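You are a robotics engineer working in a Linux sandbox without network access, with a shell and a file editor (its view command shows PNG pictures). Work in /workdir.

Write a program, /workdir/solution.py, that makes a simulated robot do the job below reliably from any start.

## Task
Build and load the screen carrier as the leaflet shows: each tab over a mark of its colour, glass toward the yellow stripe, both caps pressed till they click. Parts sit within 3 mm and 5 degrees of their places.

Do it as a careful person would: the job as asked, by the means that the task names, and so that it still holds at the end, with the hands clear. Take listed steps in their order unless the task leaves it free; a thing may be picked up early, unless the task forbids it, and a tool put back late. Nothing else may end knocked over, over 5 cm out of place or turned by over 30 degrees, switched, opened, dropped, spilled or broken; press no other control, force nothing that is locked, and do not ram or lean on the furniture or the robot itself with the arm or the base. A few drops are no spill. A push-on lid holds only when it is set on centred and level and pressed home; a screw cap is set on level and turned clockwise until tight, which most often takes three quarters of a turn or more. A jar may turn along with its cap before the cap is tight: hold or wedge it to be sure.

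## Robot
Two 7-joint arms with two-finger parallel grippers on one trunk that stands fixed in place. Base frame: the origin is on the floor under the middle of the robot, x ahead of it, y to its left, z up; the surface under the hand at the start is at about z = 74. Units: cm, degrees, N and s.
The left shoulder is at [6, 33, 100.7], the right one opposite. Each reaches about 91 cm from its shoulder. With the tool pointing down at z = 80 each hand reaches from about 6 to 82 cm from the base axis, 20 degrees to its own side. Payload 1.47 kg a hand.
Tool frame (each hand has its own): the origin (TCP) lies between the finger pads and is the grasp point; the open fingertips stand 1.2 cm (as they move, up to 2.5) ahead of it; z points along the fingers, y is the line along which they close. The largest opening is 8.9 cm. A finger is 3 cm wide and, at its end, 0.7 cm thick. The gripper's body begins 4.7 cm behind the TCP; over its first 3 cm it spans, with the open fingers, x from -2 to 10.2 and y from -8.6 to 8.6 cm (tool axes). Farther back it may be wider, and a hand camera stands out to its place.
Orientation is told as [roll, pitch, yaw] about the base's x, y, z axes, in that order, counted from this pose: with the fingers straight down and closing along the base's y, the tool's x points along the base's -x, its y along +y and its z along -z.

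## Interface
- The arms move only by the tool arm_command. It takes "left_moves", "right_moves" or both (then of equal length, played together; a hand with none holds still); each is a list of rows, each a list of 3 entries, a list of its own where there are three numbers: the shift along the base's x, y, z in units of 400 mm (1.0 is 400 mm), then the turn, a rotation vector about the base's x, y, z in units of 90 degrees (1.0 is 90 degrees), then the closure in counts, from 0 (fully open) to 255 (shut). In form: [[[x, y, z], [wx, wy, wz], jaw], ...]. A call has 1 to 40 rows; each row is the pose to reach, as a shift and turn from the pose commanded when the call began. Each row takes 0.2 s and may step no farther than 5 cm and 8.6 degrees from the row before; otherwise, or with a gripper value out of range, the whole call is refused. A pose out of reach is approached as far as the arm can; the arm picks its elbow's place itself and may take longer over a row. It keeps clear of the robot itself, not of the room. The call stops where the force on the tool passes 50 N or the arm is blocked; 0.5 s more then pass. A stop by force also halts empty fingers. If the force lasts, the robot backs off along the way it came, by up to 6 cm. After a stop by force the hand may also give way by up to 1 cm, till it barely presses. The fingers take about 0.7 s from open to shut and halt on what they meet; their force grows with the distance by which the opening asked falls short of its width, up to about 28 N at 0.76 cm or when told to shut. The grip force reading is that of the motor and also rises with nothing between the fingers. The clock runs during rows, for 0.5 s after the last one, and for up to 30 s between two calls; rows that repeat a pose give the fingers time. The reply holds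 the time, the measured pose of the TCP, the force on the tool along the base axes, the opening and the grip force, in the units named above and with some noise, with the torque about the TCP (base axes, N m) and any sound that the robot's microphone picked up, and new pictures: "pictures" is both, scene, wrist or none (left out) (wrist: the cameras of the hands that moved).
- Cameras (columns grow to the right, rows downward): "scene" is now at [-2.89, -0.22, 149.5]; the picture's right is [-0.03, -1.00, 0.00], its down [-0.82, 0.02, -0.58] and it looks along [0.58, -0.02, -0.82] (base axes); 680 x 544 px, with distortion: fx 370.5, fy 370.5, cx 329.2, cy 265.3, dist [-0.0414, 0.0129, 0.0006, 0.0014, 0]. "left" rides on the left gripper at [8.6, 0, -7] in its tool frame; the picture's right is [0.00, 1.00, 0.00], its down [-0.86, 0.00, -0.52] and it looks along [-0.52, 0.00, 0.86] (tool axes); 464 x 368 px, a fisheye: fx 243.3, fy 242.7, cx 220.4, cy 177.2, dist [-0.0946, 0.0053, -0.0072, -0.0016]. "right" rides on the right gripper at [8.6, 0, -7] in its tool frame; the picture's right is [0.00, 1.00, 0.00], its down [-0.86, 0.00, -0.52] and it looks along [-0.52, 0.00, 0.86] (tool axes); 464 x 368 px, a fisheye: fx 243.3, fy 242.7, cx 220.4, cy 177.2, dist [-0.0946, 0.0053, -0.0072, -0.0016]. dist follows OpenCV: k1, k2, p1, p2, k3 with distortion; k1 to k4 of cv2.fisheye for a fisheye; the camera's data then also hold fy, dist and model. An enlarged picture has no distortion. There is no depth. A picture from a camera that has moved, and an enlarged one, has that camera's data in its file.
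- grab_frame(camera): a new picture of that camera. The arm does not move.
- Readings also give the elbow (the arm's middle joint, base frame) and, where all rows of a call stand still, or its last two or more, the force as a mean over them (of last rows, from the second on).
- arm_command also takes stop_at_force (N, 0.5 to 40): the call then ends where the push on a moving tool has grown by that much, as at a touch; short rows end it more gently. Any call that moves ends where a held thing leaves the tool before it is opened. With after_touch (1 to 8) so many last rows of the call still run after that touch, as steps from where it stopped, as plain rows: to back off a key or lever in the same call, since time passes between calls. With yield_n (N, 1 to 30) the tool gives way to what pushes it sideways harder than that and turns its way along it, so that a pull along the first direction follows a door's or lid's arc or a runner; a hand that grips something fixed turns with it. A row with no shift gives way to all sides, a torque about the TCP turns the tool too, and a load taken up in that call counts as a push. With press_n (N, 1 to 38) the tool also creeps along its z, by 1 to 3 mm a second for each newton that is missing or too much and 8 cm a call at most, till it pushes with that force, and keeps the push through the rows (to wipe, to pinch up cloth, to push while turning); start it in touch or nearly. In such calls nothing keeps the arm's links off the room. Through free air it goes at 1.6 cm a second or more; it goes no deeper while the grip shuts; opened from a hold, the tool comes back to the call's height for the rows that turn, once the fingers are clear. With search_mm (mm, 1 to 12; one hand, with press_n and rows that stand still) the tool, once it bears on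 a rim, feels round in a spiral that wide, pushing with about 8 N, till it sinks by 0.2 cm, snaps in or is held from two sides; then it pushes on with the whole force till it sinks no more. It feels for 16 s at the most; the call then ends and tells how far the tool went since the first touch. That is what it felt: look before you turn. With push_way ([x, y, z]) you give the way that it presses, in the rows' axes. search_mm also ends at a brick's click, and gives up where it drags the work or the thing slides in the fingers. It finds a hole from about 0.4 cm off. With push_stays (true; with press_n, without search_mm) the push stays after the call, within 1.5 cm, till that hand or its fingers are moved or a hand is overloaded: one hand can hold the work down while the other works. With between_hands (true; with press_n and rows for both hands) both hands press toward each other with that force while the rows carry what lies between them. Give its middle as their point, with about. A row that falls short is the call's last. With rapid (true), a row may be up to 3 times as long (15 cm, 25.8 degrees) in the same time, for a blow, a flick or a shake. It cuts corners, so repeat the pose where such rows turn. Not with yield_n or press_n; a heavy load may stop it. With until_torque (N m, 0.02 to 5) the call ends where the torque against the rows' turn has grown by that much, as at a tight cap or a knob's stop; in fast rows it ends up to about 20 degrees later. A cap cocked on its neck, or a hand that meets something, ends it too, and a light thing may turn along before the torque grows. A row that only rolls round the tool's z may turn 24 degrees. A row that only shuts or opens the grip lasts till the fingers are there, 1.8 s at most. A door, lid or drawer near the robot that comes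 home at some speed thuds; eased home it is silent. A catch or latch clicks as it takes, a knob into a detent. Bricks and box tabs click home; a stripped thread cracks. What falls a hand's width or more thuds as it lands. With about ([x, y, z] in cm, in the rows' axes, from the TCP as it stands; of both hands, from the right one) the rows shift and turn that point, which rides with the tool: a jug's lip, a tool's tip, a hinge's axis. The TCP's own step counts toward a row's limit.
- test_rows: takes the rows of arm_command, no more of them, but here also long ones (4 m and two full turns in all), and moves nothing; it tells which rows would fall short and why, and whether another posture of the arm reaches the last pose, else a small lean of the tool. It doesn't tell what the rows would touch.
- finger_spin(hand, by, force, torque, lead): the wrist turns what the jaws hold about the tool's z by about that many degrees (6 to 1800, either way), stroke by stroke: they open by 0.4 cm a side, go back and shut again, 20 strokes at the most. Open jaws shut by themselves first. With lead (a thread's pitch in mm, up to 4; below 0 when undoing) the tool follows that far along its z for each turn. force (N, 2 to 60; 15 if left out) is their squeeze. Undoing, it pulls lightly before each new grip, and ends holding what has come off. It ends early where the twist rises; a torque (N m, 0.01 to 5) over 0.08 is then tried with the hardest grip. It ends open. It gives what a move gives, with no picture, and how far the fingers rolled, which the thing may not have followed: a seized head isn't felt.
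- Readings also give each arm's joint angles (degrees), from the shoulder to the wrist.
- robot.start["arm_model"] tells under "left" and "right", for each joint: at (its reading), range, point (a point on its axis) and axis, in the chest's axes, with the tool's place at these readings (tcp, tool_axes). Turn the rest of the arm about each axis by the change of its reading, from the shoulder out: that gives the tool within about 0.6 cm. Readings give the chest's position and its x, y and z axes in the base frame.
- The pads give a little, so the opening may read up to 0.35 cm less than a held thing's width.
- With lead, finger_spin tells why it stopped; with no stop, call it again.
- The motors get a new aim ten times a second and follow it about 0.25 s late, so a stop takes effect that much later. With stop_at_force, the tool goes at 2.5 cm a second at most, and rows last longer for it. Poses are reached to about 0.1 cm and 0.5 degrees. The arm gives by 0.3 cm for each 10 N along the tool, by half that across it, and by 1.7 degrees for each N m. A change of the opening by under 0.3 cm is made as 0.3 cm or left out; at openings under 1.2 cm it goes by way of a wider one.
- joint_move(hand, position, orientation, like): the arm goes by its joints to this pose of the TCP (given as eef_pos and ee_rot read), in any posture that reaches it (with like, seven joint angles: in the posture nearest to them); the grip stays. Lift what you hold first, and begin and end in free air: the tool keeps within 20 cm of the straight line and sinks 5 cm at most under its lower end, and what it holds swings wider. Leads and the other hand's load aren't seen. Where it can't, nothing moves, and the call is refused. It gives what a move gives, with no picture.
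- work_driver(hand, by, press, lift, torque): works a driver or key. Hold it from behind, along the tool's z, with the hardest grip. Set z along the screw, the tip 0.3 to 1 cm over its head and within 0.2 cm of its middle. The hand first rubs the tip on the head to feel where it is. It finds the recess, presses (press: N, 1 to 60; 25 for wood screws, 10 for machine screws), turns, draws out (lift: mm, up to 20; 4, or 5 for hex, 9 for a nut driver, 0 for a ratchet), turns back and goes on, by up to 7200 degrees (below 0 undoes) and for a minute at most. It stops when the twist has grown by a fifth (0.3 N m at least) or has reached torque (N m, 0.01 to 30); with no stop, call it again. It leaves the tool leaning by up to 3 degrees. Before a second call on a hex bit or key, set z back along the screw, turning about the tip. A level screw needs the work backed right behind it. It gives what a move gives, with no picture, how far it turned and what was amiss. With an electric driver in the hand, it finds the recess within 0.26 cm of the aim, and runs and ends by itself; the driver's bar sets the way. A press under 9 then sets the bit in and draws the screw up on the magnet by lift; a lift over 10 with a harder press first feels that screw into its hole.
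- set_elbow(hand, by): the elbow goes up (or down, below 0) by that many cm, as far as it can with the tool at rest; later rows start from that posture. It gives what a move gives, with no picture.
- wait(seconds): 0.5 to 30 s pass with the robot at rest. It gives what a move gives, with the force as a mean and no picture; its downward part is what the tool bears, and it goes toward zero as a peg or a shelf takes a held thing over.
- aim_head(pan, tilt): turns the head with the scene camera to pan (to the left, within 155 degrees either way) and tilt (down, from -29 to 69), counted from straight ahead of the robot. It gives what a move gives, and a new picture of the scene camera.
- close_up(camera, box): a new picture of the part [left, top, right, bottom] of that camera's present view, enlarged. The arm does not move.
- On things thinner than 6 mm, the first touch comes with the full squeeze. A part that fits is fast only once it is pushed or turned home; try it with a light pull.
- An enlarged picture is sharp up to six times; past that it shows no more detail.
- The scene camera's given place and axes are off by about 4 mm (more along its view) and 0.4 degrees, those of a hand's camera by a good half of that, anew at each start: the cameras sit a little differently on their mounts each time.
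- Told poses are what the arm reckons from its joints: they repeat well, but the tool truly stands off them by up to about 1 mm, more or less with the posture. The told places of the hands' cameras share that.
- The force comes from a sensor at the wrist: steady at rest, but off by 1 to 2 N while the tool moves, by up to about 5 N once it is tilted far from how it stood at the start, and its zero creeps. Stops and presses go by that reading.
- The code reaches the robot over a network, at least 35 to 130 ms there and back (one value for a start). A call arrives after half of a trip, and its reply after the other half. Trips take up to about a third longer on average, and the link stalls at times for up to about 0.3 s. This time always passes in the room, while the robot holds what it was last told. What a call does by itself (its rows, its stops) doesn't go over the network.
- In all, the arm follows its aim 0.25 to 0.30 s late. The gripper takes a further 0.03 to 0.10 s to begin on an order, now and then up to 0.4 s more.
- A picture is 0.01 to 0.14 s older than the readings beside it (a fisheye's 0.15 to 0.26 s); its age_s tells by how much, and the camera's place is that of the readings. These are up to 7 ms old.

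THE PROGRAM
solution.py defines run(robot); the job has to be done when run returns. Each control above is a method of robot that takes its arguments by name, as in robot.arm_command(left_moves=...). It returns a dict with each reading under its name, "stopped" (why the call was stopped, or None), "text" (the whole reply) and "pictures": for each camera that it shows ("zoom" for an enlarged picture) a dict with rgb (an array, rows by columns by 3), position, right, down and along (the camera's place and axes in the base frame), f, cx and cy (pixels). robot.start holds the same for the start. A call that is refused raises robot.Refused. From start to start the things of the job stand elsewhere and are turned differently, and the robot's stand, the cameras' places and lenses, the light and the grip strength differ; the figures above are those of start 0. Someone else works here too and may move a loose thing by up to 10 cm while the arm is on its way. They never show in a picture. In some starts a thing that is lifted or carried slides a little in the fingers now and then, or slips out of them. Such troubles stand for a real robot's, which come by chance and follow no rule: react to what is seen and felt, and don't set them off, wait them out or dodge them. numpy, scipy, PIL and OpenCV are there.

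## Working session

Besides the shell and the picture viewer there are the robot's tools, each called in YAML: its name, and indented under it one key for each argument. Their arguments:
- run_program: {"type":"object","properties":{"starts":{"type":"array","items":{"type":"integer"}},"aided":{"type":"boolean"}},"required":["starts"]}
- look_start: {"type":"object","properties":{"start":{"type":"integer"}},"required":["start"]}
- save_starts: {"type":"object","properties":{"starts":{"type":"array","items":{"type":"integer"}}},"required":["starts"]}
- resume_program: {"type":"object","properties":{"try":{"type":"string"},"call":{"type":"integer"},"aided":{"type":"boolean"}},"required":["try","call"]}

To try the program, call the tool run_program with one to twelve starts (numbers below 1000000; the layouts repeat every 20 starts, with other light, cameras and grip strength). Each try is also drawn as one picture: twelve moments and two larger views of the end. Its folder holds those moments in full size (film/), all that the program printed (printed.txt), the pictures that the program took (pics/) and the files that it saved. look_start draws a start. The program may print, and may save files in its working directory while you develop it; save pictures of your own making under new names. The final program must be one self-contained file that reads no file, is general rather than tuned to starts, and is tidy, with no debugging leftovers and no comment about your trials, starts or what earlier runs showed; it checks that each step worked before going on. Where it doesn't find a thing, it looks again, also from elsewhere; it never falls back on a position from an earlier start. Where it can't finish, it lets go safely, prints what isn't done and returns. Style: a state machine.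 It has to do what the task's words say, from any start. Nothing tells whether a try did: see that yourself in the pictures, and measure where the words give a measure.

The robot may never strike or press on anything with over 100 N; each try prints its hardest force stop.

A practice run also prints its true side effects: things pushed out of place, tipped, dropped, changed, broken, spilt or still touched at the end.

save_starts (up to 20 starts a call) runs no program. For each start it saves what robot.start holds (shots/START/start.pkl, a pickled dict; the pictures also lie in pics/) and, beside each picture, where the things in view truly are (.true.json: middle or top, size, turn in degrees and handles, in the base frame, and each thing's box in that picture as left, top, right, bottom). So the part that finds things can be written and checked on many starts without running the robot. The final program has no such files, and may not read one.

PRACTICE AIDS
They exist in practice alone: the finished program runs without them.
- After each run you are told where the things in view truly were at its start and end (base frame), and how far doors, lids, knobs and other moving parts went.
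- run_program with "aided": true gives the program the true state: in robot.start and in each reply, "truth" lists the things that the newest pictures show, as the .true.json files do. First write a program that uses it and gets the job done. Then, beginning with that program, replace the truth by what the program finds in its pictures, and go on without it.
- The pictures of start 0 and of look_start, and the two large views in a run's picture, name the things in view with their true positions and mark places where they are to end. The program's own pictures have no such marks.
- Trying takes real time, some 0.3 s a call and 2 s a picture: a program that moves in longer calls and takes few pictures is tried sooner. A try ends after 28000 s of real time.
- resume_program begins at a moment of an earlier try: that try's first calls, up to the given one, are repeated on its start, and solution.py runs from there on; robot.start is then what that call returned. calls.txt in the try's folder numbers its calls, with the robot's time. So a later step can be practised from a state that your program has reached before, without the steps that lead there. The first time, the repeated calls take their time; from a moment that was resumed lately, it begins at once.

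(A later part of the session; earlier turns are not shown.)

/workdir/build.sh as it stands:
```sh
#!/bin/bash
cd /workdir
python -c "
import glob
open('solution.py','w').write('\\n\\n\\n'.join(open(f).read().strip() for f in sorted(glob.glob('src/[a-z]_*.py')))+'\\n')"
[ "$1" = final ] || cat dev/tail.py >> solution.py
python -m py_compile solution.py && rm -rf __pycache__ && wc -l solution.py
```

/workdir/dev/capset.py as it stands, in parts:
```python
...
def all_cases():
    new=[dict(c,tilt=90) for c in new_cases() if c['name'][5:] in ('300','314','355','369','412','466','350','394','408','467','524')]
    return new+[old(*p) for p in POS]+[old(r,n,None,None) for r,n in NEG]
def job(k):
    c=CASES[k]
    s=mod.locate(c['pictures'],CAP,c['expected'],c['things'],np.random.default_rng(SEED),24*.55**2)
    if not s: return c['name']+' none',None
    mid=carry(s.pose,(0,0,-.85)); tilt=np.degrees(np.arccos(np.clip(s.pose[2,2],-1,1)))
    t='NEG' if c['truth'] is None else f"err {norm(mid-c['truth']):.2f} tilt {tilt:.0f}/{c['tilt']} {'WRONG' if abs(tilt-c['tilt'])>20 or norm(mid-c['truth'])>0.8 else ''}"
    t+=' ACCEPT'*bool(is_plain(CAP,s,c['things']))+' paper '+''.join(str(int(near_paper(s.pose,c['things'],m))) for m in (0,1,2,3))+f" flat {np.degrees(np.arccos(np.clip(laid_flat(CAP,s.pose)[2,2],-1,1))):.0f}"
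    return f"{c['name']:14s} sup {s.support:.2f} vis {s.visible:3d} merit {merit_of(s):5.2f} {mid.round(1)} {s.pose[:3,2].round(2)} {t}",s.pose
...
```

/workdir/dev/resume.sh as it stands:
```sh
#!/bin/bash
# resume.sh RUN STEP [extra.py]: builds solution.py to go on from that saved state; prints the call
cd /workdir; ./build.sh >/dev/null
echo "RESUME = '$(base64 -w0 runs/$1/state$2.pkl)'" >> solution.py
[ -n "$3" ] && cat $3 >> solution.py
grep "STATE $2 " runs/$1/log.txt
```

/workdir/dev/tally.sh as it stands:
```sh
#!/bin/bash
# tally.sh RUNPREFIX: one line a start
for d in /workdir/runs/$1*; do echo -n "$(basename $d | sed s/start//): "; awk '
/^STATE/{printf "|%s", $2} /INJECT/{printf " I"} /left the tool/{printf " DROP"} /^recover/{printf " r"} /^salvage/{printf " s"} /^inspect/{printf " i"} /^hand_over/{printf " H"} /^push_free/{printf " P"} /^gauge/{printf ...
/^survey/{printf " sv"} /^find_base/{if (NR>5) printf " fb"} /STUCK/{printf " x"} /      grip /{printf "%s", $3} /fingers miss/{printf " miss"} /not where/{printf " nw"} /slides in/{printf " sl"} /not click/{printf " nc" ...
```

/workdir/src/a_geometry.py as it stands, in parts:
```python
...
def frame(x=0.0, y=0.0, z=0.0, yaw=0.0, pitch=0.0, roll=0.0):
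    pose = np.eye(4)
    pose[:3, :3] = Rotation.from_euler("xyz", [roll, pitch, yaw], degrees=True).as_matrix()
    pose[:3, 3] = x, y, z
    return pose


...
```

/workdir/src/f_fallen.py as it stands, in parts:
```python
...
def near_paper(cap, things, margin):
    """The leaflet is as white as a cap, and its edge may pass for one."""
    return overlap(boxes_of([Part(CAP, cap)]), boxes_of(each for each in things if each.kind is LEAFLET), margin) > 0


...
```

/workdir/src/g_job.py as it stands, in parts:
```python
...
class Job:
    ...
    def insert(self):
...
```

```bash
cd /workdir && pkill -f dev/capset.py; sleep 1; free -m; cat > /tmp/near.py <<'E'
import sys; sys.path.insert(0,'/workdir/dev')
import capset, resource, time
from capset import *
capset.SEED=1
C=all_cases()
def near(c):
    if c['truth'] is None: return c['name'] in ('041_91:12','041_76:3')
    return near_paper(frame(*c['truth'])@frame(z=.85),c['things'],2.0)
C=[c for c in C if near(c)]
print(len(C),resource.getrusage(resource.RUSAGE_SELF).ru_maxrss//1024,flush=True)
while C:
    capset.CASES=[C.pop(0)]
    t=time.process_time()
    print(job(0)[0][:150],resource.getrusage(resource.RUSAGE_SELF).ru_maxrss//1024,'MB',round(time.process_time()-t),'s',flush=True)
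E
timeout 500 python /tmp/near.py
```

```text
               total        used        free      shared  buff/cache   available
Mem:            3984         336        3696          13         151        3647
Swap:              0           0           0
2 802
041_76:3       sup 0.48 vis 226 merit  0.70 [ 44.8 -11.7  77.3] [-0.92 -0.06 -0.39] NEG paper 0000 flat 113 802 MB 26 s
041_91:12      sup 0.84 vis 125 merit  2.20 [90.1 18.  74. ] [-0.95  0.12 -0.29] NEG paper 1111 flat 107 802 MB 48 s
```

```bash
cd /workdir && echo 'DROP_STEPS = lambda rng: [12, 13]; OVER = ("holder", 6, 11)' > /tmp/x.py; dev/resume.sh 077_start2028 12 /tmp/x.py; tail -c 200 solution.py
```

```text
STATE 12 call 299
NpMY4qar9cJu9G7//vP1K6f+juomM/Vc4LfU7luj/DXFupzqJ4PzR+7RWUemO/Hp5KI9T/7z/Sjw1BENLhvwAAAAAAAAAAAAAAAAAAAAAAAAAAAAAAAAAAAAAAAPA/lHSUYoeUdXUu'
DROP_STEPS = lambda rng: [12, 13]; OVER = ("holder", 6, 11)
```

resume_program:
  try: "077_start2028"
  call: 299

```text
start 2028: the program ran to its end; ended at 1027 s after 163 calls; force stops 0; side effects: none; picture: runs/080_start2028/film.png
truly, at the start (base frame, cm): carrier base middle [67.1, 1.0, 74.8], turned -99.0 degrees; ribbed side panel middle [65.3, 30.8, 77.8], turned -105.0 degrees; notched cross rail middle [63.5, 23.8, 77.3], turned -15.0 degrees; ribbed side panel middle [64.4, 27.1, 77.8], turned -105.0 degrees; notched cross rail middle [62.5, 20.1, 77.3], turned -15.0 degrees; keeper bar middle [67.8, 45.4, 74.5], turned 67.0 degrees; green-tabbed screen middle [69.6, -23.1, 78.9], turned -84.0 degrees; green-tabbed screen middle [60.9, -23.9, 78.9], turned -84.0 degrees; green-tabbed screen middle [75.3, -22.5, 78.9], turned 96.0 degrees; purple-tabbed screen middle [58.0, -24.2, 79.0], turned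 -84.0 degrees; purple-tabbed screen middle [66.7, -23.4, 79.0], turned 96.0 degrees; red-tabbed screen middle [63.8, -23.7, 79.1], turned -84.0 degrees; red-tabbed screen middle [72.5, -22.8, 79.1], turned -84.0 degrees; locking cap middle [61.4, -41.5, 74.8], turned 20.0 degrees; locking cap middle [50.4, -22.5, 74.8], turned -123.0 degrees
truly, at the end (base frame, cm): carrier base middle [59.7, 2.2, 74.8], turned -97.0 degrees; ribbed side panel middle [58.7, -6.1, 77.9], turned 83.0 degrees; notched cross rail middle [69.0, 1.1, 82.6], turned 83.0 degrees; ribbed side panel middle [60.6, 10.5, 77.9], turned -97.0 degrees; notched cross rail middle [50.3, 3.3, 82.6], turned 83.0 degrees; keeper bar middle [59.6, 2.2, 83.7], turned 84.0 degrees; green-tabbed screen middle [54.8, 2.7, 79.9], turned -97.0 degrees; green-tabbed screen middle [57.2, 2.4, 79.9], turned -97.0 degrees; green-tabbed screen middle [52.4, 3.0, 79.9], turned -97.0 degrees; purple-tabbed screen middle [62.0, 1.9, 80.0], turned -97.0 degrees; purple-tabbed screen middle [59.6, 2.1, 80.0], turned -97.0 degrees; red-tabbed screen middle [64.4, 1.6, 80.1], turned -97.0 degrees; red-tabbed screen middle [66.7, 1.3, 80.1], turned -97.0 degrees; locking cap middle [69.0, 1.1, 85.1], turned -127.0 degrees; locking cap middle [50.3, 3.3, 85.1], turned 59.0 degrees
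The carrier is built and loaded.
```

```bash
cd /workdir && dev/tally.sh 080; grep -n "INJECT\|newcomers\|locate\|AGAIN" runs/080_start2028/log.txt | cut -c1-170; ./build.sh
```

```text
080_2028: |12 I r sc3.5 U r|13 I r sc3.5 U r|14 DONE
20:INJECT drop at row 3 of 5
25:      newcomers [60.9 -41.3 75.7] [73.5 -17.9 77.9]
32:      locate case1 sup 0.66 of 262 at [73.1 -17.4 77.3 31.0 -1.6 -86.1] None
33:!! AGAIN the cap cannot be taken up again
53:      locate case2 sup 0.95 of 165 at [72.3 -38.8 75.6 -117.7 2.7 -0.8] None
54:!! AGAIN the cap cannot be put on
122:INJECT drop at row 3 of 5
128:      newcomers [64.5 -17.6 77.9] [49.8 -22.4 75.7]
135:      locate case3 sup 0.72 of 202 at [65.1 -17.4 77.3 157.6 0.5 85.0] None
136:!! AGAIN the cap cannot be taken up again
157:      locate case4 sup 0.92 of 177 at [75.9 -38.4 75.6 143.7 0.0 0.1] None
158:!! AGAIN the cap cannot be put on
2884 solution.py
```

run_program:
  starts: [3000,3001,3002,3003,3004,3005,3006,3007,3008,3009,3010,3011]

```text
start 3000: the program ran to its end; ended at 583 s after 316 calls; force stops 0; side effects: none; picture: runs/081_start3000/film.png
truly, at the start (base frame, cm): carrier base middle [49.6, -5.1, 74.8], turned -83.0 degrees; ribbed side panel middle [45.8, 22.3, 77.8], turned -87.0 degrees; notched cross rail middle [46.2, 15.0, 77.3], turned 3.0 degrees; ribbed side panel middle [46.0, 18.5, 77.8], turned -87.0 degrees; notched cross rail middle [46.4, 11.2, 77.3], turned 3.0 degrees; keeper bar middle [54.6, 35.8, 74.5], turned 98.0 degrees; green-tabbed screen middle [52.2, -28.6, 78.9], turned -91.0 degrees; green-tabbed screen middle [43.5, -28.5, 78.9], turned -91.0 degrees; green-tabbed screen middle [58.0, -28.6, 78.9], turned 89.0 degrees; purple-tabbed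 screen middle [40.6, -28.5, 79.0], turned -91.0 degrees; purple-tabbed screen middle [49.3, -28.6, 79.0], turned 89.0 degrees; red-tabbed screen middle [46.4, -28.5, 79.1], turned -91.0 degrees; red-tabbed screen middle [55.1, -28.6, 79.1], turned -91.0 degrees; locking cap middle [59.6, -42.6, 74.8], turned -136.0 degrees; locking cap middle [66.4, -28.7, 74.8], turned 134.0 degrees; slotted screen holder middle [49.3, -28.6, 75.1], turned -91.0 degrees
truly, at the end (base frame, cm): carrier base middle [49.5, -5.1, 74.8], turned -83.0 degrees; ribbed side panel middle [50.6, -13.4, 77.9], turned 97.0 degrees; notched cross rail middle [58.9, -3.9, 82.6], turned 97.0 degrees; ribbed side panel middle [48.6, 3.2, 77.9], turned -83.0 degrees; notched cross rail middle [40.2, -6.2, 82.6], turned -83.0 degrees; keeper bar middle [49.5, -5.1, 83.7], turned -83.0 degrees; green-tabbed screen middle [44.9, -5.7, 79.9], turned -83.0 degrees; green-tabbed screen middle [42.5, -6.0, 79.9], turned -83.0 degrees; green-tabbed screen middle [47.2, -5.4, 79.9], turned -83.0 degrees; purple-tabbed screen middle [49.6, -5.1, 80.0], turned -83.0 degrees; purple-tabbed screen middle [52.0, -4.8, 80.0], turned -83.0 degrees; red-tabbed screen middle [54.4, -4.5, 80.1], turned -83.0 degrees; red-tabbed screen middle [56.8, -4.2, 80.1], turned -83.0 degrees; locking cap middle [58.9, -3.9, 85.1], turned -114.0 degrees; locking cap middle [40.2, -6.2, 85.1], turned 171.0 degrees; slotted screen holder middle [49.3, -28.6, 75.1], turned -91.0 degrees
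The carrier is built and loaded.

start 3001: the program ran to its end; ended at 656 s after 338 calls; force stops 0; side effects: none; picture: runs/081_start3001/film.png
truly, at the start (base frame, cm): carrier base middle [58.9, -8.4, 74.8], turned -88.0 degrees; ribbed side panel middle [56.6, 21.9, 77.8], turned -86.0 degrees; notched cross rail middle [57.1, 14.7, 77.3], turned 4.0 degrees; ribbed side panel middle [56.9, 18.1, 77.8], turned -86.0 degrees; notched cross rail middle [57.3, 10.9, 77.3], turned 4.0 degrees; keeper bar middle [53.2, 35.6, 74.5], turned -102.0 degrees; green-tabbed screen middle [55.8, -30.9, 78.9], turned -87.0 degrees; green-tabbed screen middle [47.2, -31.4, 78.9], turned -87.0 degrees; green-tabbed screen middle [61.6, -30.6, 78.9], turned 93.0 degrees; purple-tabbed screen middle [44.3, -31.6, 79.0], turned -87.0 degrees; purple-tabbed screen middle [53.0, -31.1, 79.0], turned 93.0 degrees; red-tabbed screen middle [50.1, -31.3, 79.1], turned -87.0 degrees; red-tabbed screen middle [58.7, -30.7, 79.1], turned -87.0 degrees; locking cap middle [41.1, -48.4, 74.8], turned 167.0 degrees; locking cap middle [56.7, -44.7, 74.8], turned -163.0 degrees; slotted screen holder middle [53.0, -31.1, 75.1], turned -87.0 degrees
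truly, at the end (base frame, cm): carrier base middle [58.9, -8.4, 74.8], turned -88.0 degrees; ribbed side panel middle [59.3, -16.7, 77.9], turned 92.0 degrees; notched cross rail middle [49.5, -8.8, 82.6], turned -88.0 degrees; ribbed side panel middle [58.6, 0.0, 77.9], turned -88.0 degrees; notched cross rail middle [68.3, -8.0, 82.6], turned 93.0 degrees; keeper bar middle [58.9, -8.4, 83.7], turned -87.0 degrees; green-tabbed screen middle [54.1, -8.5, 79.9], turned -88.0 degrees; green-tabbed screen middle [56.5, -8.4, 79.9], turned -88.0 degrees; green-tabbed screen middle [51.8, -8.6, 79.9], turned -88.0 degrees; purple-tabbed screen middle [61.3, -8.2, 80.0], turned -88.0 degrees; purple-tabbed screen middle [58.9, -8.3, 80.0], turned -88.0 degrees; red-tabbed screen middle [63.7, -8.1, 80.1], turned -88.0 degrees; red-tabbed screen middle [66.1, -8.0, 80.1], turned -88.0 degrees; locking cap middle [49.5, -8.8, 85.1], turned -161.0 degrees; locking cap middle [68.3, -8.0, 85.1], turned -144.0 degrees; slotted screen holder middle [53.0, -31.1, 75.1], turned -87.0 degrees
The carrier is built and loaded.

start 3002: the program ran to its end; ended at 590 s after 323 calls; force stops 0; side effects: none; picture: runs/081_start3002/film.png
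truly, at the start (base frame, cm): carrier base middle [58.1, 4.1, 74.8], turned 91.0 degrees; ribbed side panel middle [64.3, 36.2, 77.8], turned -92.0 degrees; notched cross rail middle [64.1, 29.0, 77.3], turned -2.0 degrees; ribbed side panel middle [64.2, 32.4, 77.8], turned -92.0 degrees; notched cross rail middle [64.0, 25.2, 77.3], turned -2.0 degrees; keeper bar middle [74.9, 54.3, 74.5], turned -49.0 degrees; green-tabbed screen middle [62.7, -18.0, 78.9], turned -91.0 degrees; green-tabbed screen middle [54.0, -17.8, 78.9], turned -91.0 degrees; green-tabbed screen middle [68.5, -18.2, 78.9], turned 89.0 degrees; purple-tabbed screen middle [51.1, -17.8, 79.0], turned -91.0 degrees; purple-tabbed screen middle [59.8, -18.0, 79.0], turned 89.0 degrees; red-tabbed screen middle [56.9, -17.9, 79.1], turned -91.0 degrees; red-tabbed screen middle [65.6, -18.1, 79.1], turned -91.0 degrees; locking cap middle [48.0, -32.6, 74.8], turned -67.0 degrees; locking cap middle [77.2, -17.8, 74.8], turned 41.0 degrees; slotted screen holder middle [59.8, -18.0, 75.1], turned -91.0 degrees
truly, at the end (base frame, cm): carrier base middle [58.1, 4.1, 74.8], turned 91.0 degrees; ribbed side panel middle [58.2, -4.3, 77.9], turned 91.0 degrees; notched cross rail middle [67.5, 4.2, 82.6], turned -89.0 degrees; ribbed side panel middle [58.0, 12.4, 77.9], turned -89.0 degrees; notched cross rail middle [48.7, 3.9, 82.6], turned -89.0 degrees; keeper bar middle [58.2, 4.0, 83.7], turned -89.0 degrees; green-tabbed screen middle [62.8, 4.2, 79.9], turned 91.0 degrees; green-tabbed screen middle [60.5, 4.2, 79.9], turned 91.0 degrees; green-tabbed screen middle [65.3, 4.3, 79.9], turned 91.0 degrees; purple-tabbed screen middle [55.6, 4.1, 80.0], turned 91.0 degrees; purple-tabbed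 screen middle [58.0, 4.2, 80.0], turned 91.0 degrees; red-tabbed screen middle [53.3, 4.1, 80.1], turned 91.0 degrees; red-tabbed screen middle [50.9, 4.0, 80.1], turned 91.0 degrees; locking cap middle [48.7, 3.9, 85.1], turned -125.0 degrees; locking cap middle [67.5, 4.2, 85.1], turned 86.0 degrees
The carrier is built and loaded.

start 3003: the program ran to its end; ended at 645 s after 337 calls; force stops 0; side effects: none; picture: runs/081_start3003/film.png
truly, at the start (base frame, cm): carrier base middle [58.3, -10.0, 74.8], turned -90.0 degrees; ribbed side panel middle [57.7, 16.5, 77.8], turned -95.0 degrees; notched cross rail middle [57.1, 9.2, 77.3], turned -5.0 degrees; ribbed side panel middle [57.4, 12.7, 77.8], turned -95.0 degrees; notched cross rail middle [56.8, 5.4, 77.3], turned -5.0 degrees; keeper bar middle [69.8, 27.5, 74.5], turned 110.0 degrees; green-tabbed screen middle [63.3, -31.3, 78.9], turned -89.0 degrees; green-tabbed screen middle [54.6, -31.4, 78.9], turned -89.0 degrees; green-tabbed screen middle [69.1, -31.2, 78.9], turned 91.0 degrees; purple-tabbed screen middle [51.7, -31.4, 79.0], turned -89.0 degrees; purple-tabbed screen middle [60.4, -31.3, 79.0], turned 91.0 degrees; red-tabbed screen middle [57.5, -31.4, 79.1], turned -89.0 degrees; red-tabbed screen middle [66.2, -31.2, 79.1], turned -89.0 degrees; locking cap middle [73.0, -44.5, 74.8], turned -30.0 degrees; locking cap middle [44.6, -40.3, 74.8], turned 100.0 degrees; slotted panel holder middle [57.2, 11.1, 74.7], turned -95.0 degrees
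truly, at the end (base frame, cm): carrier base middle [58.3, -10.0, 74.8], turned -90.0 degrees; ribbed side panel middle [58.4, -1.6, 77.9], turned -90.0 degrees; notched cross rail middle [67.8, -10.0, 82.6], turned -90.0 degrees; ribbed side panel middle [58.4, -18.3, 77.9], turned 90.0 degrees; notched cross rail middle [49.0, -10.0, 82.6], turned 90.0 degrees; keeper bar middle [58.3, -9.9, 83.7], turned -90.0 degrees; green-tabbed screen middle [53.5, -9.9, 79.9], turned -90.0 degrees; green-tabbed screen middle [56.0, -9.9, 79.9], turned -90.0 degrees; green-tabbed screen middle [51.1, -9.9, 79.9], turned -90.0 degrees; purple-tabbed screen middle [60.8, -9.9, 80.0], turned -90.0 degrees; purple-tabbed screen middle [58.4, -9.9, 80.0], turned -90.0 degrees; red-tabbed screen middle [63.2, -9.9, 80.1], turned -90.0 degrees; red-tabbed screen middle [65.6, -9.9, 80.1], turned -90.0 degrees; locking cap middle [67.8, -10.0, 85.1], turned -15.0 degrees; locking cap middle [49.0, -10.0, 85.1], turned -65.0 degrees; slotted screen holder middle [60.4, -31.3, 75.1], turned -89.0 degrees
The carrier is built and loaded.

start 3004: the program ran to its end; ended at 598 s after 319 calls; force stops 0; side effects: none; picture: runs/081_start3004/film.png
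truly, at the start (base frame, cm): carrier base middle [56.5, -5.2, 74.8], turned -75.0 degrees; ribbed side panel middle [62.9, 25.6, 77.8], turned -93.0 degrees; notched cross rail middle [62.6, 18.3, 77.3], turned -3.0 degrees; ribbed side panel middle [62.7, 21.8, 77.8], turned -93.0 degrees; notched cross rail middle [62.4, 14.5, 77.3], turned -3.0 degrees; keeper bar middle [60.9, 41.3, 74.5], turned -97.0 degrees; green-tabbed screen middle [64.0, -32.8, 78.9], turned -85.0 degrees; green-tabbed screen middle [55.4, -33.6, 78.9], turned -85.0 degrees; green-tabbed screen middle [69.8, -32.3, 78.9], turned 95.0 degrees; purple-tabbed screen middle [52.5, -33.8, 79.0], turned -85.0 degrees; purple-tabbed screen middle [61.2, -33.1, 79.0], turned 95.0 degrees; red-tabbed screen middle [58.3, -33.3, 79.1], turned -85.0 degrees; red-tabbed screen middle [66.9, -32.5, 79.1], turned -85.0 degrees; locking cap middle [40.6, -45.7, 74.8], turned 116.0 degrees; locking cap middle [39.8, -26.5, 74.8], turned 18.0 degrees; slotted panel holder middle [62.7, 20.2, 74.7], turned -93.0 degrees
truly, at the end (base frame, cm): carrier base middle [56.5, -5.3, 74.8], turned -75.0 degrees; ribbed side panel middle [54.4, 2.8, 77.9], turned -75.0 degrees; notched cross rail middle [65.6, -2.8, 82.6], turned 105.0 degrees; ribbed side panel middle [58.7, -13.3, 77.9], turned 105.0 degrees; notched cross rail middle [47.5, -7.7, 82.6], turned -75.0 degrees; keeper bar middle [56.6, -5.3, 83.7], turned 105.0 degrees; green-tabbed screen middle [52.0, -6.5, 79.9], turned -75.0 degrees; green-tabbed screen middle [54.3, -5.9, 79.9], turned -75.0 degrees; green-tabbed screen middle [49.7, -7.2, 79.9], turned -75.0 degrees; purple-tabbed screen middle [58.9, -4.6, 80.0], turned -75.0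 degrees; purple-tabbed screen middle [56.6, -5.3, 80.0], turned -75.0 degrees; red-tabbed screen middle [61.2, -4.0, 80.1], turned -75.0 degrees; red-tabbed screen middle [63.5, -3.4, 80.1], turned -75.0 degrees; locking cap middle [65.6, -2.8, 85.1], turned 161.0 degrees; locking cap middle [47.5, -7.7, 85.1], turned 34.0 degrees; slotted screen holder middle [61.2, -33.1, 75.1], turned -85.0 degrees
The carrier is built and loaded.

start 3005: the program ran to its end; ended at 633 s after 336 calls; force stops 0; side effects: none; picture: runs/081_start3005/film.png
truly, at the start (base frame, cm): carrier base middle [58.6, -1.2, 74.8], turned -103.0 degrees; ribbed side panel middle [57.5, 27.3, 77.8], turned -85.0 degrees; notched cross rail middle [58.2, 20.1, 77.3], turned 5.0 degrees; ribbed side panel middle [57.9, 23.5, 77.8], turned -85.0 degrees; notched cross rail middle [58.5, 16.3, 77.3], turned 5.0 degrees; keeper bar middle [54.9, 36.2, 74.5], turned 97.0 degrees; green-tabbed screen middle [64.8, -28.7, 78.9], turned -97.0 degrees; green-tabbed screen middle [56.1, -27.7, 78.9], turned -97.0 degrees; green-tabbed screen middle [70.5, -29.4, 78.9], turned 83.0 degrees; purple-tabbed screen middle [53.3, -27.3, 79.0], turned -97.0 degrees; purple-tabbed screen middle [61.9, -28.4, 79.0], turned 83.0 degrees; red-tabbed screen middle [59.0, -28.0, 79.1], turned -97.0 degrees; red-tabbed screen middle [67.7, -29.1, 79.1], turned -97.0 degrees; locking cap middle [47.1, -22.4, 74.8], turned 23.0 degrees; locking cap middle [46.5, -30.8, 74.8], turned -77.0 degrees; slotted screen holder middle [61.9, -28.4, 75.1], turned -97.0 degrees
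truly, at the end (base frame, cm): carrier base middle [58.6, -1.2, 74.8], turned -103.0 degrees; ribbed side panel middle [60.4, 6.9, 77.9], turned -103.0 degrees; notched cross rail middle [49.4, 0.8, 82.6], turned 77.0 degrees; ribbed side panel middle [56.7, -9.4, 77.9], turned 77.0 degrees; notched cross rail middle [67.8, -3.3, 82.6], turned 77.0 degrees; keeper bar middle [58.6, -1.3, 83.7], turned 77.0 degrees; green-tabbed screen middle [53.8, -0.2, 79.9], turned -103.0 degrees; green-tabbed screen middle [56.2, -0.7, 79.9], turned -103.0 degrees; green-tabbed screen middle [51.5, 0.3, 79.9], turned -103.0 degrees; purple-tabbed screen middle [60.9, -1.8, 80.0], turned -103.0 degrees; purple-tabbed screen middle [58.6, -1.2, 80.0], turned -103.0 degrees; red-tabbed screen middle [63.3, -2.3, 80.1], turned -103.0 degrees; red-tabbed screen middle [65.6, -2.8, 80.1], turned -103.0 degrees; locking cap middle [67.8, -3.3, 85.1], turned -48.0 degrees; locking cap middle [49.4, 0.8, 85.1], turned 125.0 degrees
The carrier is built and loaded.

start 3006: the program ran to its end; ended at 676 s after 337 calls; force stops 0; side effects: none; picture: runs/081_start3006/film.png
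truly, at the start (base frame, cm): carrier base middle [55.2, -6.8, 74.8], turned 102.0 degrees; ribbed side panel middle [49.7, 21.3, 77.8], turned -88.0 degrees; notched cross rail middle [50.0, 14.0, 77.3], turned 2.0 degrees; ribbed side panel middle [49.9, 17.5, 77.8], turned -88.0 degrees; notched cross rail middle [50.2, 10.2, 77.3], turned 2.0 degrees; keeper bar middle [55.3, 35.5, 74.5], turned 68.0 degrees; green-tabbed screen middle [62.7, -33.4, 78.9], turned -88.0 degrees; green-tabbed screen middle [54.0, -33.7, 78.9], turned -88.0 degrees; green-tabbed screen middle [68.5, -33.2, 78.9], turned 92.0 degrees; purple-tabbed screen middle [51.1, -33.8, 79.0], turned -88.0 degrees; purple-tabbed screen middle [59.8, -33.5, 79.0], turned 92.0 degrees; red-tabbed screen middle [56.9, -33.6, 79.1], turned -88.0 degrees; red-tabbed screen middle [65.6, -33.3, 79.1], turned -88.0 degrees; locking cap middle [53.8, -57.7, 74.8], turned -48.0 degrees; locking cap middle [45.2, -27.6, 74.8], turned 120.0 degrees; slotted panel holder middle [49.9, 15.9, 74.7], turned -88.0 degrees
truly, at the end (base frame, cm): carrier base middle [55.2, -6.8, 74.8], turned 102.0 degrees; ribbed side panel middle [53.5, 1.3, 77.9], turned -78.0 degrees; notched cross rail middle [64.5, -4.8, 82.6], turned 102.0 degrees; ribbed side panel middle [57.1, -15.0, 77.9], turned 102.0 degrees; notched cross rail middle [46.1, -8.9, 82.6], turned -78.0 degrees; keeper bar middle [55.3, -6.8, 83.7], turned 103.0 degrees; green-tabbed screen middle [60.0, -5.8, 79.9], turned 102.0 degrees; green-tabbed screen middle [57.7, -6.3, 79.9], turned 102.0 degrees; green-tabbed screen middle [62.3, -5.3, 79.9], turned 102.0 degrees; purple-tabbed screen middle [53.0, -7.3, 80.0], turned 102.0 degrees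; purple-tabbed screen middle [55.3, -6.8, 80.0], turned 102.0 degrees; red-tabbed screen middle [50.6, -7.9, 80.1], turned 102.0 degrees; red-tabbed screen middle [48.3, -8.4, 80.1], turned 102.0 degrees; locking cap middle [46.1, -8.9, 85.1], turned 107.0 degrees; locking cap middle [64.5, -4.8, 85.1], turned 148.0 degrees; slotted screen holder middle [59.8, -33.5, 75.1], turned -88.0 degrees
The carrier is built and loaded.

start 3007: the program ran to its end; ended at 624 s after 324 calls; force stops 0; side effects: none; picture: runs/081_start3007/film.png
truly, at the start (base frame, cm): carrier base middle [60.4, 9.2, 74.8], turned -2.0 degrees; ribbed side panel middle [62.9, 37.5, 77.8], turned -81.0 degrees; notched cross rail middle [64.1, 30.3, 77.3], turned 9.0 degrees; ribbed side panel middle [63.6, 33.8, 77.8], turned -81.0 degrees; notched cross rail middle [64.8, 26.6, 77.3], turned 9.0 degrees; keeper bar middle [73.9, 52.0, 74.5], turned 61.0 degrees; green-tabbed screen middle [72.6, -14.6, 78.9], turned -91.0 degrees; green-tabbed screen middle [63.9, -14.5, 78.9], turned -91.0 degrees; green-tabbed screen middle [78.4, -14.8, 78.9], turned 89.0 degrees; purple-tabbed screen middle [61.0, -14.4, 79.0], turned -91.0 degrees; purple-tabbed screen middle [69.7, -14.6, 79.0], turned 89.0 degrees; red-tabbed screen middle [66.8, -14.5, 79.1], turned -91.0 degrees; red-tabbed screen middle [75.5, -14.7, 79.1], turned -91.0 degrees; locking cap middle [87.1, -20.9, 74.8], turned -81.0 degrees; locking cap middle [80.3, -28.8, 74.8], turned -55.0 degrees; slotted panel holder middle [63.8, 32.2, 74.7], turned -81.0 degrees
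truly, at the end (base frame, cm): carrier base middle [60.4, 9.2, 74.8], turned -2.0 degrees; ribbed side panel middle [52.1, 9.5, 77.9], turned -2.0 degrees; notched cross rail middle [60.8, 18.6, 82.6], turned -2.0 degrees; ribbed side panel middle [68.8, 8.9, 77.9], turned 178.0 degrees; notched cross rail middle [60.1, -0.2, 82.6], turned -2.0 degrees; keeper bar middle [60.5, 9.1, 83.7], turned 178.0 degrees; green-tabbed screen middle [60.2, 4.3, 79.9], turned -2.0 degrees; green-tabbed screen middle [60.3, 6.7, 79.9], turned -2.0 degrees; green-tabbed screen middle [60.1, 1.9, 79.9], turned -2.0 degrees; purple-tabbed screen middle [60.5, 11.6, 80.0], turned -2.0 degrees; purple-tabbed screen middle [60.4, 9.1, 80.0], turned -2.0 degrees; red-tabbed screen middle [60.6, 16.4, 80.1], turned -2.0 degrees; red-tabbed screen middle [60.5, 13.9, 80.1], turned -2.0 degrees; locking cap middle [60.1, -0.2, 85.1], turned 173.0 degrees; locking cap middle [60.8, 18.6, 85.1], turned 2.0 degrees
The carrier is built and loaded.

start 3008: the program ran to its end; ended at 614 s after 334 calls; force stops 0; side effects: none; picture: runs/081_start3008/film.png
truly, at the start (base frame, cm): carrier base middle [67.1, 1.0, 74.8], turned -99.0 degrees; ribbed side panel middle [65.3, 30.8, 77.8], turned -105.0 degrees; notched cross rail middle [63.5, 23.8, 77.3], turned -15.0 degrees; ribbed side panel middle [64.4, 27.1, 77.8], turned -105.0 degrees; notched cross rail middle [62.5, 20.1, 77.3], turned -15.0 degrees; keeper bar middle [67.8, 45.4, 74.5], turned 67.0 degrees; green-tabbed screen middle [69.6, -23.1, 78.9], turned -84.0 degrees; green-tabbed screen middle [60.9, -23.9, 78.9], turned -84.0 degrees; green-tabbed screen middle [75.3, -22.5, 78.9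], turned 96.0 degrees; purple-tabbed screen middle [58.0, -24.2, 79.0], turned -84.0 degrees; purple-tabbed screen middle [66.7, -23.4, 79.0], turned 96.0 degrees; red-tabbed screen middle [63.8, -23.7, 79.1], turned -84.0 degrees; red-tabbed screen middle [72.5, -22.8, 79.1], turned -84.0 degrees; locking cap middle [61.4, -41.5, 74.8], turned 20.0 degrees; locking cap middle [50.4, -22.5, 74.8], turned -123.0 degrees; slotted screen holder middle [66.7, -23.4, 75.1], turned -84.0 degrees
truly, at the end (base frame, cm): carrier base middle [59.6, 2.2, 74.8], turned -97.0 degrees; ribbed side panel middle [60.7, 10.5, 77.9], turned -97.0 degrees; notched cross rail middle [50.3, 3.4, 82.6], turned 83.0 degrees; ribbed side panel middle [58.6, -6.0, 77.9], turned 83.0 degrees; notched cross rail middle [68.9, 1.1, 82.6], turned 83.0 degrees; keeper bar middle [59.6, 2.1, 83.7], turned 83.0 degrees; green-tabbed screen middle [54.9, 2.9, 79.9], turned -97.0 degrees; green-tabbed screen middle [57.2, 2.6, 79.9], turned -97.0 degrees; green-tabbed screen middle [52.5, 3.1, 79.9], turned -97.0 degrees; purple-tabbed screen middle [62.0, 2.0, 80.0], turned -97.0 degrees; purple-tabbed screen middle [59.6, 2.3, 80.0], turned -97.0 degrees; red-tabbed screen middle [64.4, 1.7, 80.1], turned -97.0 degrees; red-tabbed screen middle [66.8, 1.4, 80.1], turned -97.0 degrees; locking cap middle [50.3, 3.4, 85.1], turned -32.0 degrees; locking cap middle [68.9, 1.1, 85.1], turned -85.0 degrees
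The carrier is built and loaded.

start 3009: the program ran to its end; ended at 602 s after 329 calls; force stops 0; side effects: none; picture: runs/081_start3009/film.png
truly, at the start (base frame, cm): carrier base middle [59.2, 5.0, 74.8], turned -91.0 degrees; ribbed side panel middle [62.1, 31.1, 77.8], turned -95.0 degrees; notched cross rail middle [61.5, 23.8, 77.3], turned -5.0 degrees; ribbed side panel middle [61.8, 27.3, 77.8], turned -95.0 degrees; notched cross rail middle [61.2, 20.0, 77.3], turned -5.0 degrees; keeper bar middle [68.7, 49.9, 74.5], turned -31.0 degrees; green-tabbed screen middle [61.7, -20.7, 78.9], turned -104.0 degrees; green-tabbed screen middle [53.2, -18.6, 78.9], turned -104.0 degrees; green-tabbed screen middle [67.3, -22.1, 78.9], turned 76.0 degrees; purple-tabbed screen middle [50.4, -17.9, 79.0], turned -104.0 degrees; purple-tabbed screen middle [58.9, -20.0, 79.0], turned 76.0 degrees; red-tabbed screen middle [56.1, -19.3, 79.1], turned -104.0 degrees; red-tabbed screen middle [64.5, -21.4, 79.1], turned -104.0 degrees; locking cap middle [72.5, -36.8, 74.8], turned -57.0 degrees; locking cap middle [52.8, -36.5, 74.8], turned 26.0 degrees; slotted panel holder middle [61.7, 25.7, 74.7], turned -95.0 degrees
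truly, at the end (base frame, cm): carrier base middle [59.2, 5.0, 74.8], turned -91.0 degrees; ribbed side panel middle [59.3, 13.3, 77.9], turned -91.0 degrees; notched cross rail middle [68.6, 4.9, 82.6], turned 89.0 degrees; ribbed side panel middle [59.1, -3.4, 77.9], turned 89.0 degrees; notched cross rail middle [49.8, 5.1, 82.6], turned 89.0 degrees; keeper bar middle [59.2, 4.9, 83.7], turned -90.0 degrees; green-tabbed screen middle [54.4, 5.0, 79.9], turned -91.0 degrees; green-tabbed screen middle [56.8, 5.0, 79.9], turned -91.0 degrees; green-tabbed screen middle [52.0, 5.1, 79.9], turned -91.0 degrees; purple-tabbed screen middle [61.6, 5.0, 80.0], turned -91.0 degrees; purple-tabbed screen middle [59.2, 5.0, 80.0], turned -91.0 degrees; red-tabbed screen middle [63.9, 5.0, 80.1], turned -91.0 degrees; red-tabbed screen middle [66.4, 5.0, 80.1], turned -91.0 degrees; locking cap middle [68.6, 4.9, 85.1], turned 5.0 degrees; locking cap middle [49.8, 5.1, 85.1], turned 70.0 degrees
The carrier is built and loaded.

start 3010: the program ran to its end; ended at 887 s after 332 calls; force stops 0; side effects: none; picture: runs/081_start3010/film.png
truly, at the start (base frame, cm): carrier base middle [68.7, 2.7, 74.8], turned -83.0 degrees; ribbed side panel middle [70.4, 29.5, 77.8], turned -91.0 degrees; notched cross rail middle [70.2, 22.2, 77.3], turned -1.0 degrees; ribbed side panel middle [70.3, 25.7, 77.8], turned -91.0 degrees; notched cross rail middle [70.2, 18.4, 77.3], turned -1.0 degrees; keeper bar middle [64.6, 41.9, 74.5], turned 95.0 degrees; green-tabbed screen middle [73.8, -22.2, 78.9], turned -82.0 degrees; green-tabbed screen middle [65.2, -23.4, 78.9], turned -82.0 degrees; green-tabbed screen middle [79.6, -21.4, 78.9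], turned 98.0 degrees; purple-tabbed screen middle [62.3, -23.8, 79.0], turned -82.0 degrees; purple-tabbed screen middle [70.9, -22.6, 79.0], turned 98.0 degrees; red-tabbed screen middle [68.1, -23.0, 79.1], turned -82.0 degrees; red-tabbed screen middle [76.7, -21.8, 79.1], turned -82.0 degrees; locking cap middle [53.1, -20.0, 74.8], turned -131.0 degrees; locking cap middle [64.2, -45.6, 74.8], turned 26.0 degrees; slotted screen holder middle [70.9, -22.6, 75.1], turned -82.0 degrees
truly, at the end (base frame, cm): carrier base middle [59.3, 1.6, 74.8], turned -81.0 degrees; ribbed side panel middle [58.1, 9.9, 77.9], turned -81.0 degrees; notched cross rail middle [50.1, 0.2, 82.6], turned 98.0 degrees; ribbed side panel middle [60.6, -6.6, 77.9], turned 99.0 degrees; notched cross rail middle [68.7, 3.1, 82.6], turned 99.0 degrees; keeper bar middle [64.6, 41.9, 74.5], turned 95.0 degrees; green-tabbed screen middle [70.1, -22.8, 78.9], turned -82.0 degrees; green-tabbed screen middle [61.5, -24.0, 78.9], turned -82.0 degrees; green-tabbed screen middle [75.8, -22.0, 78.9], turned 98.0 degrees; purple-tabbed screen middle [58.6, -24.4, 79.0], turned -82.0 degrees; purple-tabbed screen middle [67.2, -23.2, 79.0], turned 98.0 degrees; red-tabbed screen middle [64.6, -23.4, 79.1], turned -82.0 degrees; red-tabbed screen middle [66.5, 2.8, 80.1], turned -81.0 degrees; locking cap middle [53.1, -20.0, 74.8], turned -131.0 degrees; locking cap middle [64.2, -45.6, 74.8], turned 26.0 degrees
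Stopped because the red screen cannot be taken up again. Not done: red screen, purple screen, purple screen, green screen, green screen, green screen, keeper bar, cap, cap

start 3011: the program ran to its end; ended at 650 s after 356 calls; force stops 0; side effects: none; picture: runs/081_start3011/film.png
truly, at the start (base frame, cm): carrier base middle [65.8, -4.4, 74.8], turned -74.0 degrees; ribbed side panel middle [68.8, 23.6, 77.8], turned -88.0 degrees; notched cross rail middle [69.0, 16.3, 77.3], turned 2.0 degrees; ribbed side panel middle [68.9, 19.8, 77.8], turned -88.0 degrees; notched cross rail middle [69.2, 12.5, 77.3], turned 2.0 degrees; keeper bar middle [60.3, 41.5, 74.5], turned -137.0 degrees; green-tabbed screen middle [73.9, -30.1, 78.9], turned -92.0 degrees; green-tabbed screen middle [65.2, -29.8, 78.9], turned -92.0 degrees; green-tabbed screen middle [79.7, -30.4, 78.9], turned 88.0 degrees; purple-tabbed screen middle [62.3, -29.7, 79.0], turned -92.0 degrees; purple-tabbed screen middle [71.0, -30.0, 79.0], turned 88.0 degrees; red-tabbed screen middle [68.1, -29.9, 79.1], turned -92.0 degrees; red-tabbed screen middle [76.8, -30.3, 79.1], turned -92.0 degrees; locking cap middle [73.4, -45.0, 74.8], turned -8.0 degrees; locking cap middle [56.5, -32.9, 74.8], turned 32.0 degrees; slotted screen holder middle [71.0, -30.0, 75.1], turned -92.0 degrees
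truly, at the end (base frame, cm): carrier base middle [59.5, -5.9, 74.8], turned -73.0 degrees; ribbed side panel middle [61.9, -13.8, 77.9], turned 107.0 degrees; notched cross rail middle [68.4, -3.0, 82.6], turned -73.0 degrees; ribbed side panel middle [56.9, 2.1, 77.9], turned -73.0 degrees; notched cross rail middle [50.4, -8.7, 82.6], turned -73.0 degrees; keeper bar middle [59.4, -5.9, 83.7], turned 108.0 degrees; green-tabbed screen middle [54.8, -7.2, 79.9], turned -73.0 degrees; green-tabbed screen middle [57.1, -6.5, 79.9], turned -73.0 degrees; green-tabbed screen middle [52.5, -7.9, 79.9], turned -73.0 degrees; purple-tabbed screen middle [61.7, -5.1, 80.0], turned -73.0 degrees; purple-tabbed screen middle [59.4, -5.8, 80.0], turned -73.0 degrees; red-tabbed screen middle [63.9, -4.4, 80.1], turned -73.0 degrees; red-tabbed screen middle [66.2, -3.7, 80.1], turned -73.0 degrees; locking cap middle [68.4, -3.0, 85.1], turned 24.0 degrees; locking cap middle [50.4, -8.7, 85.1], turned -73.0 degrees
The carrier is built and loaded.
```

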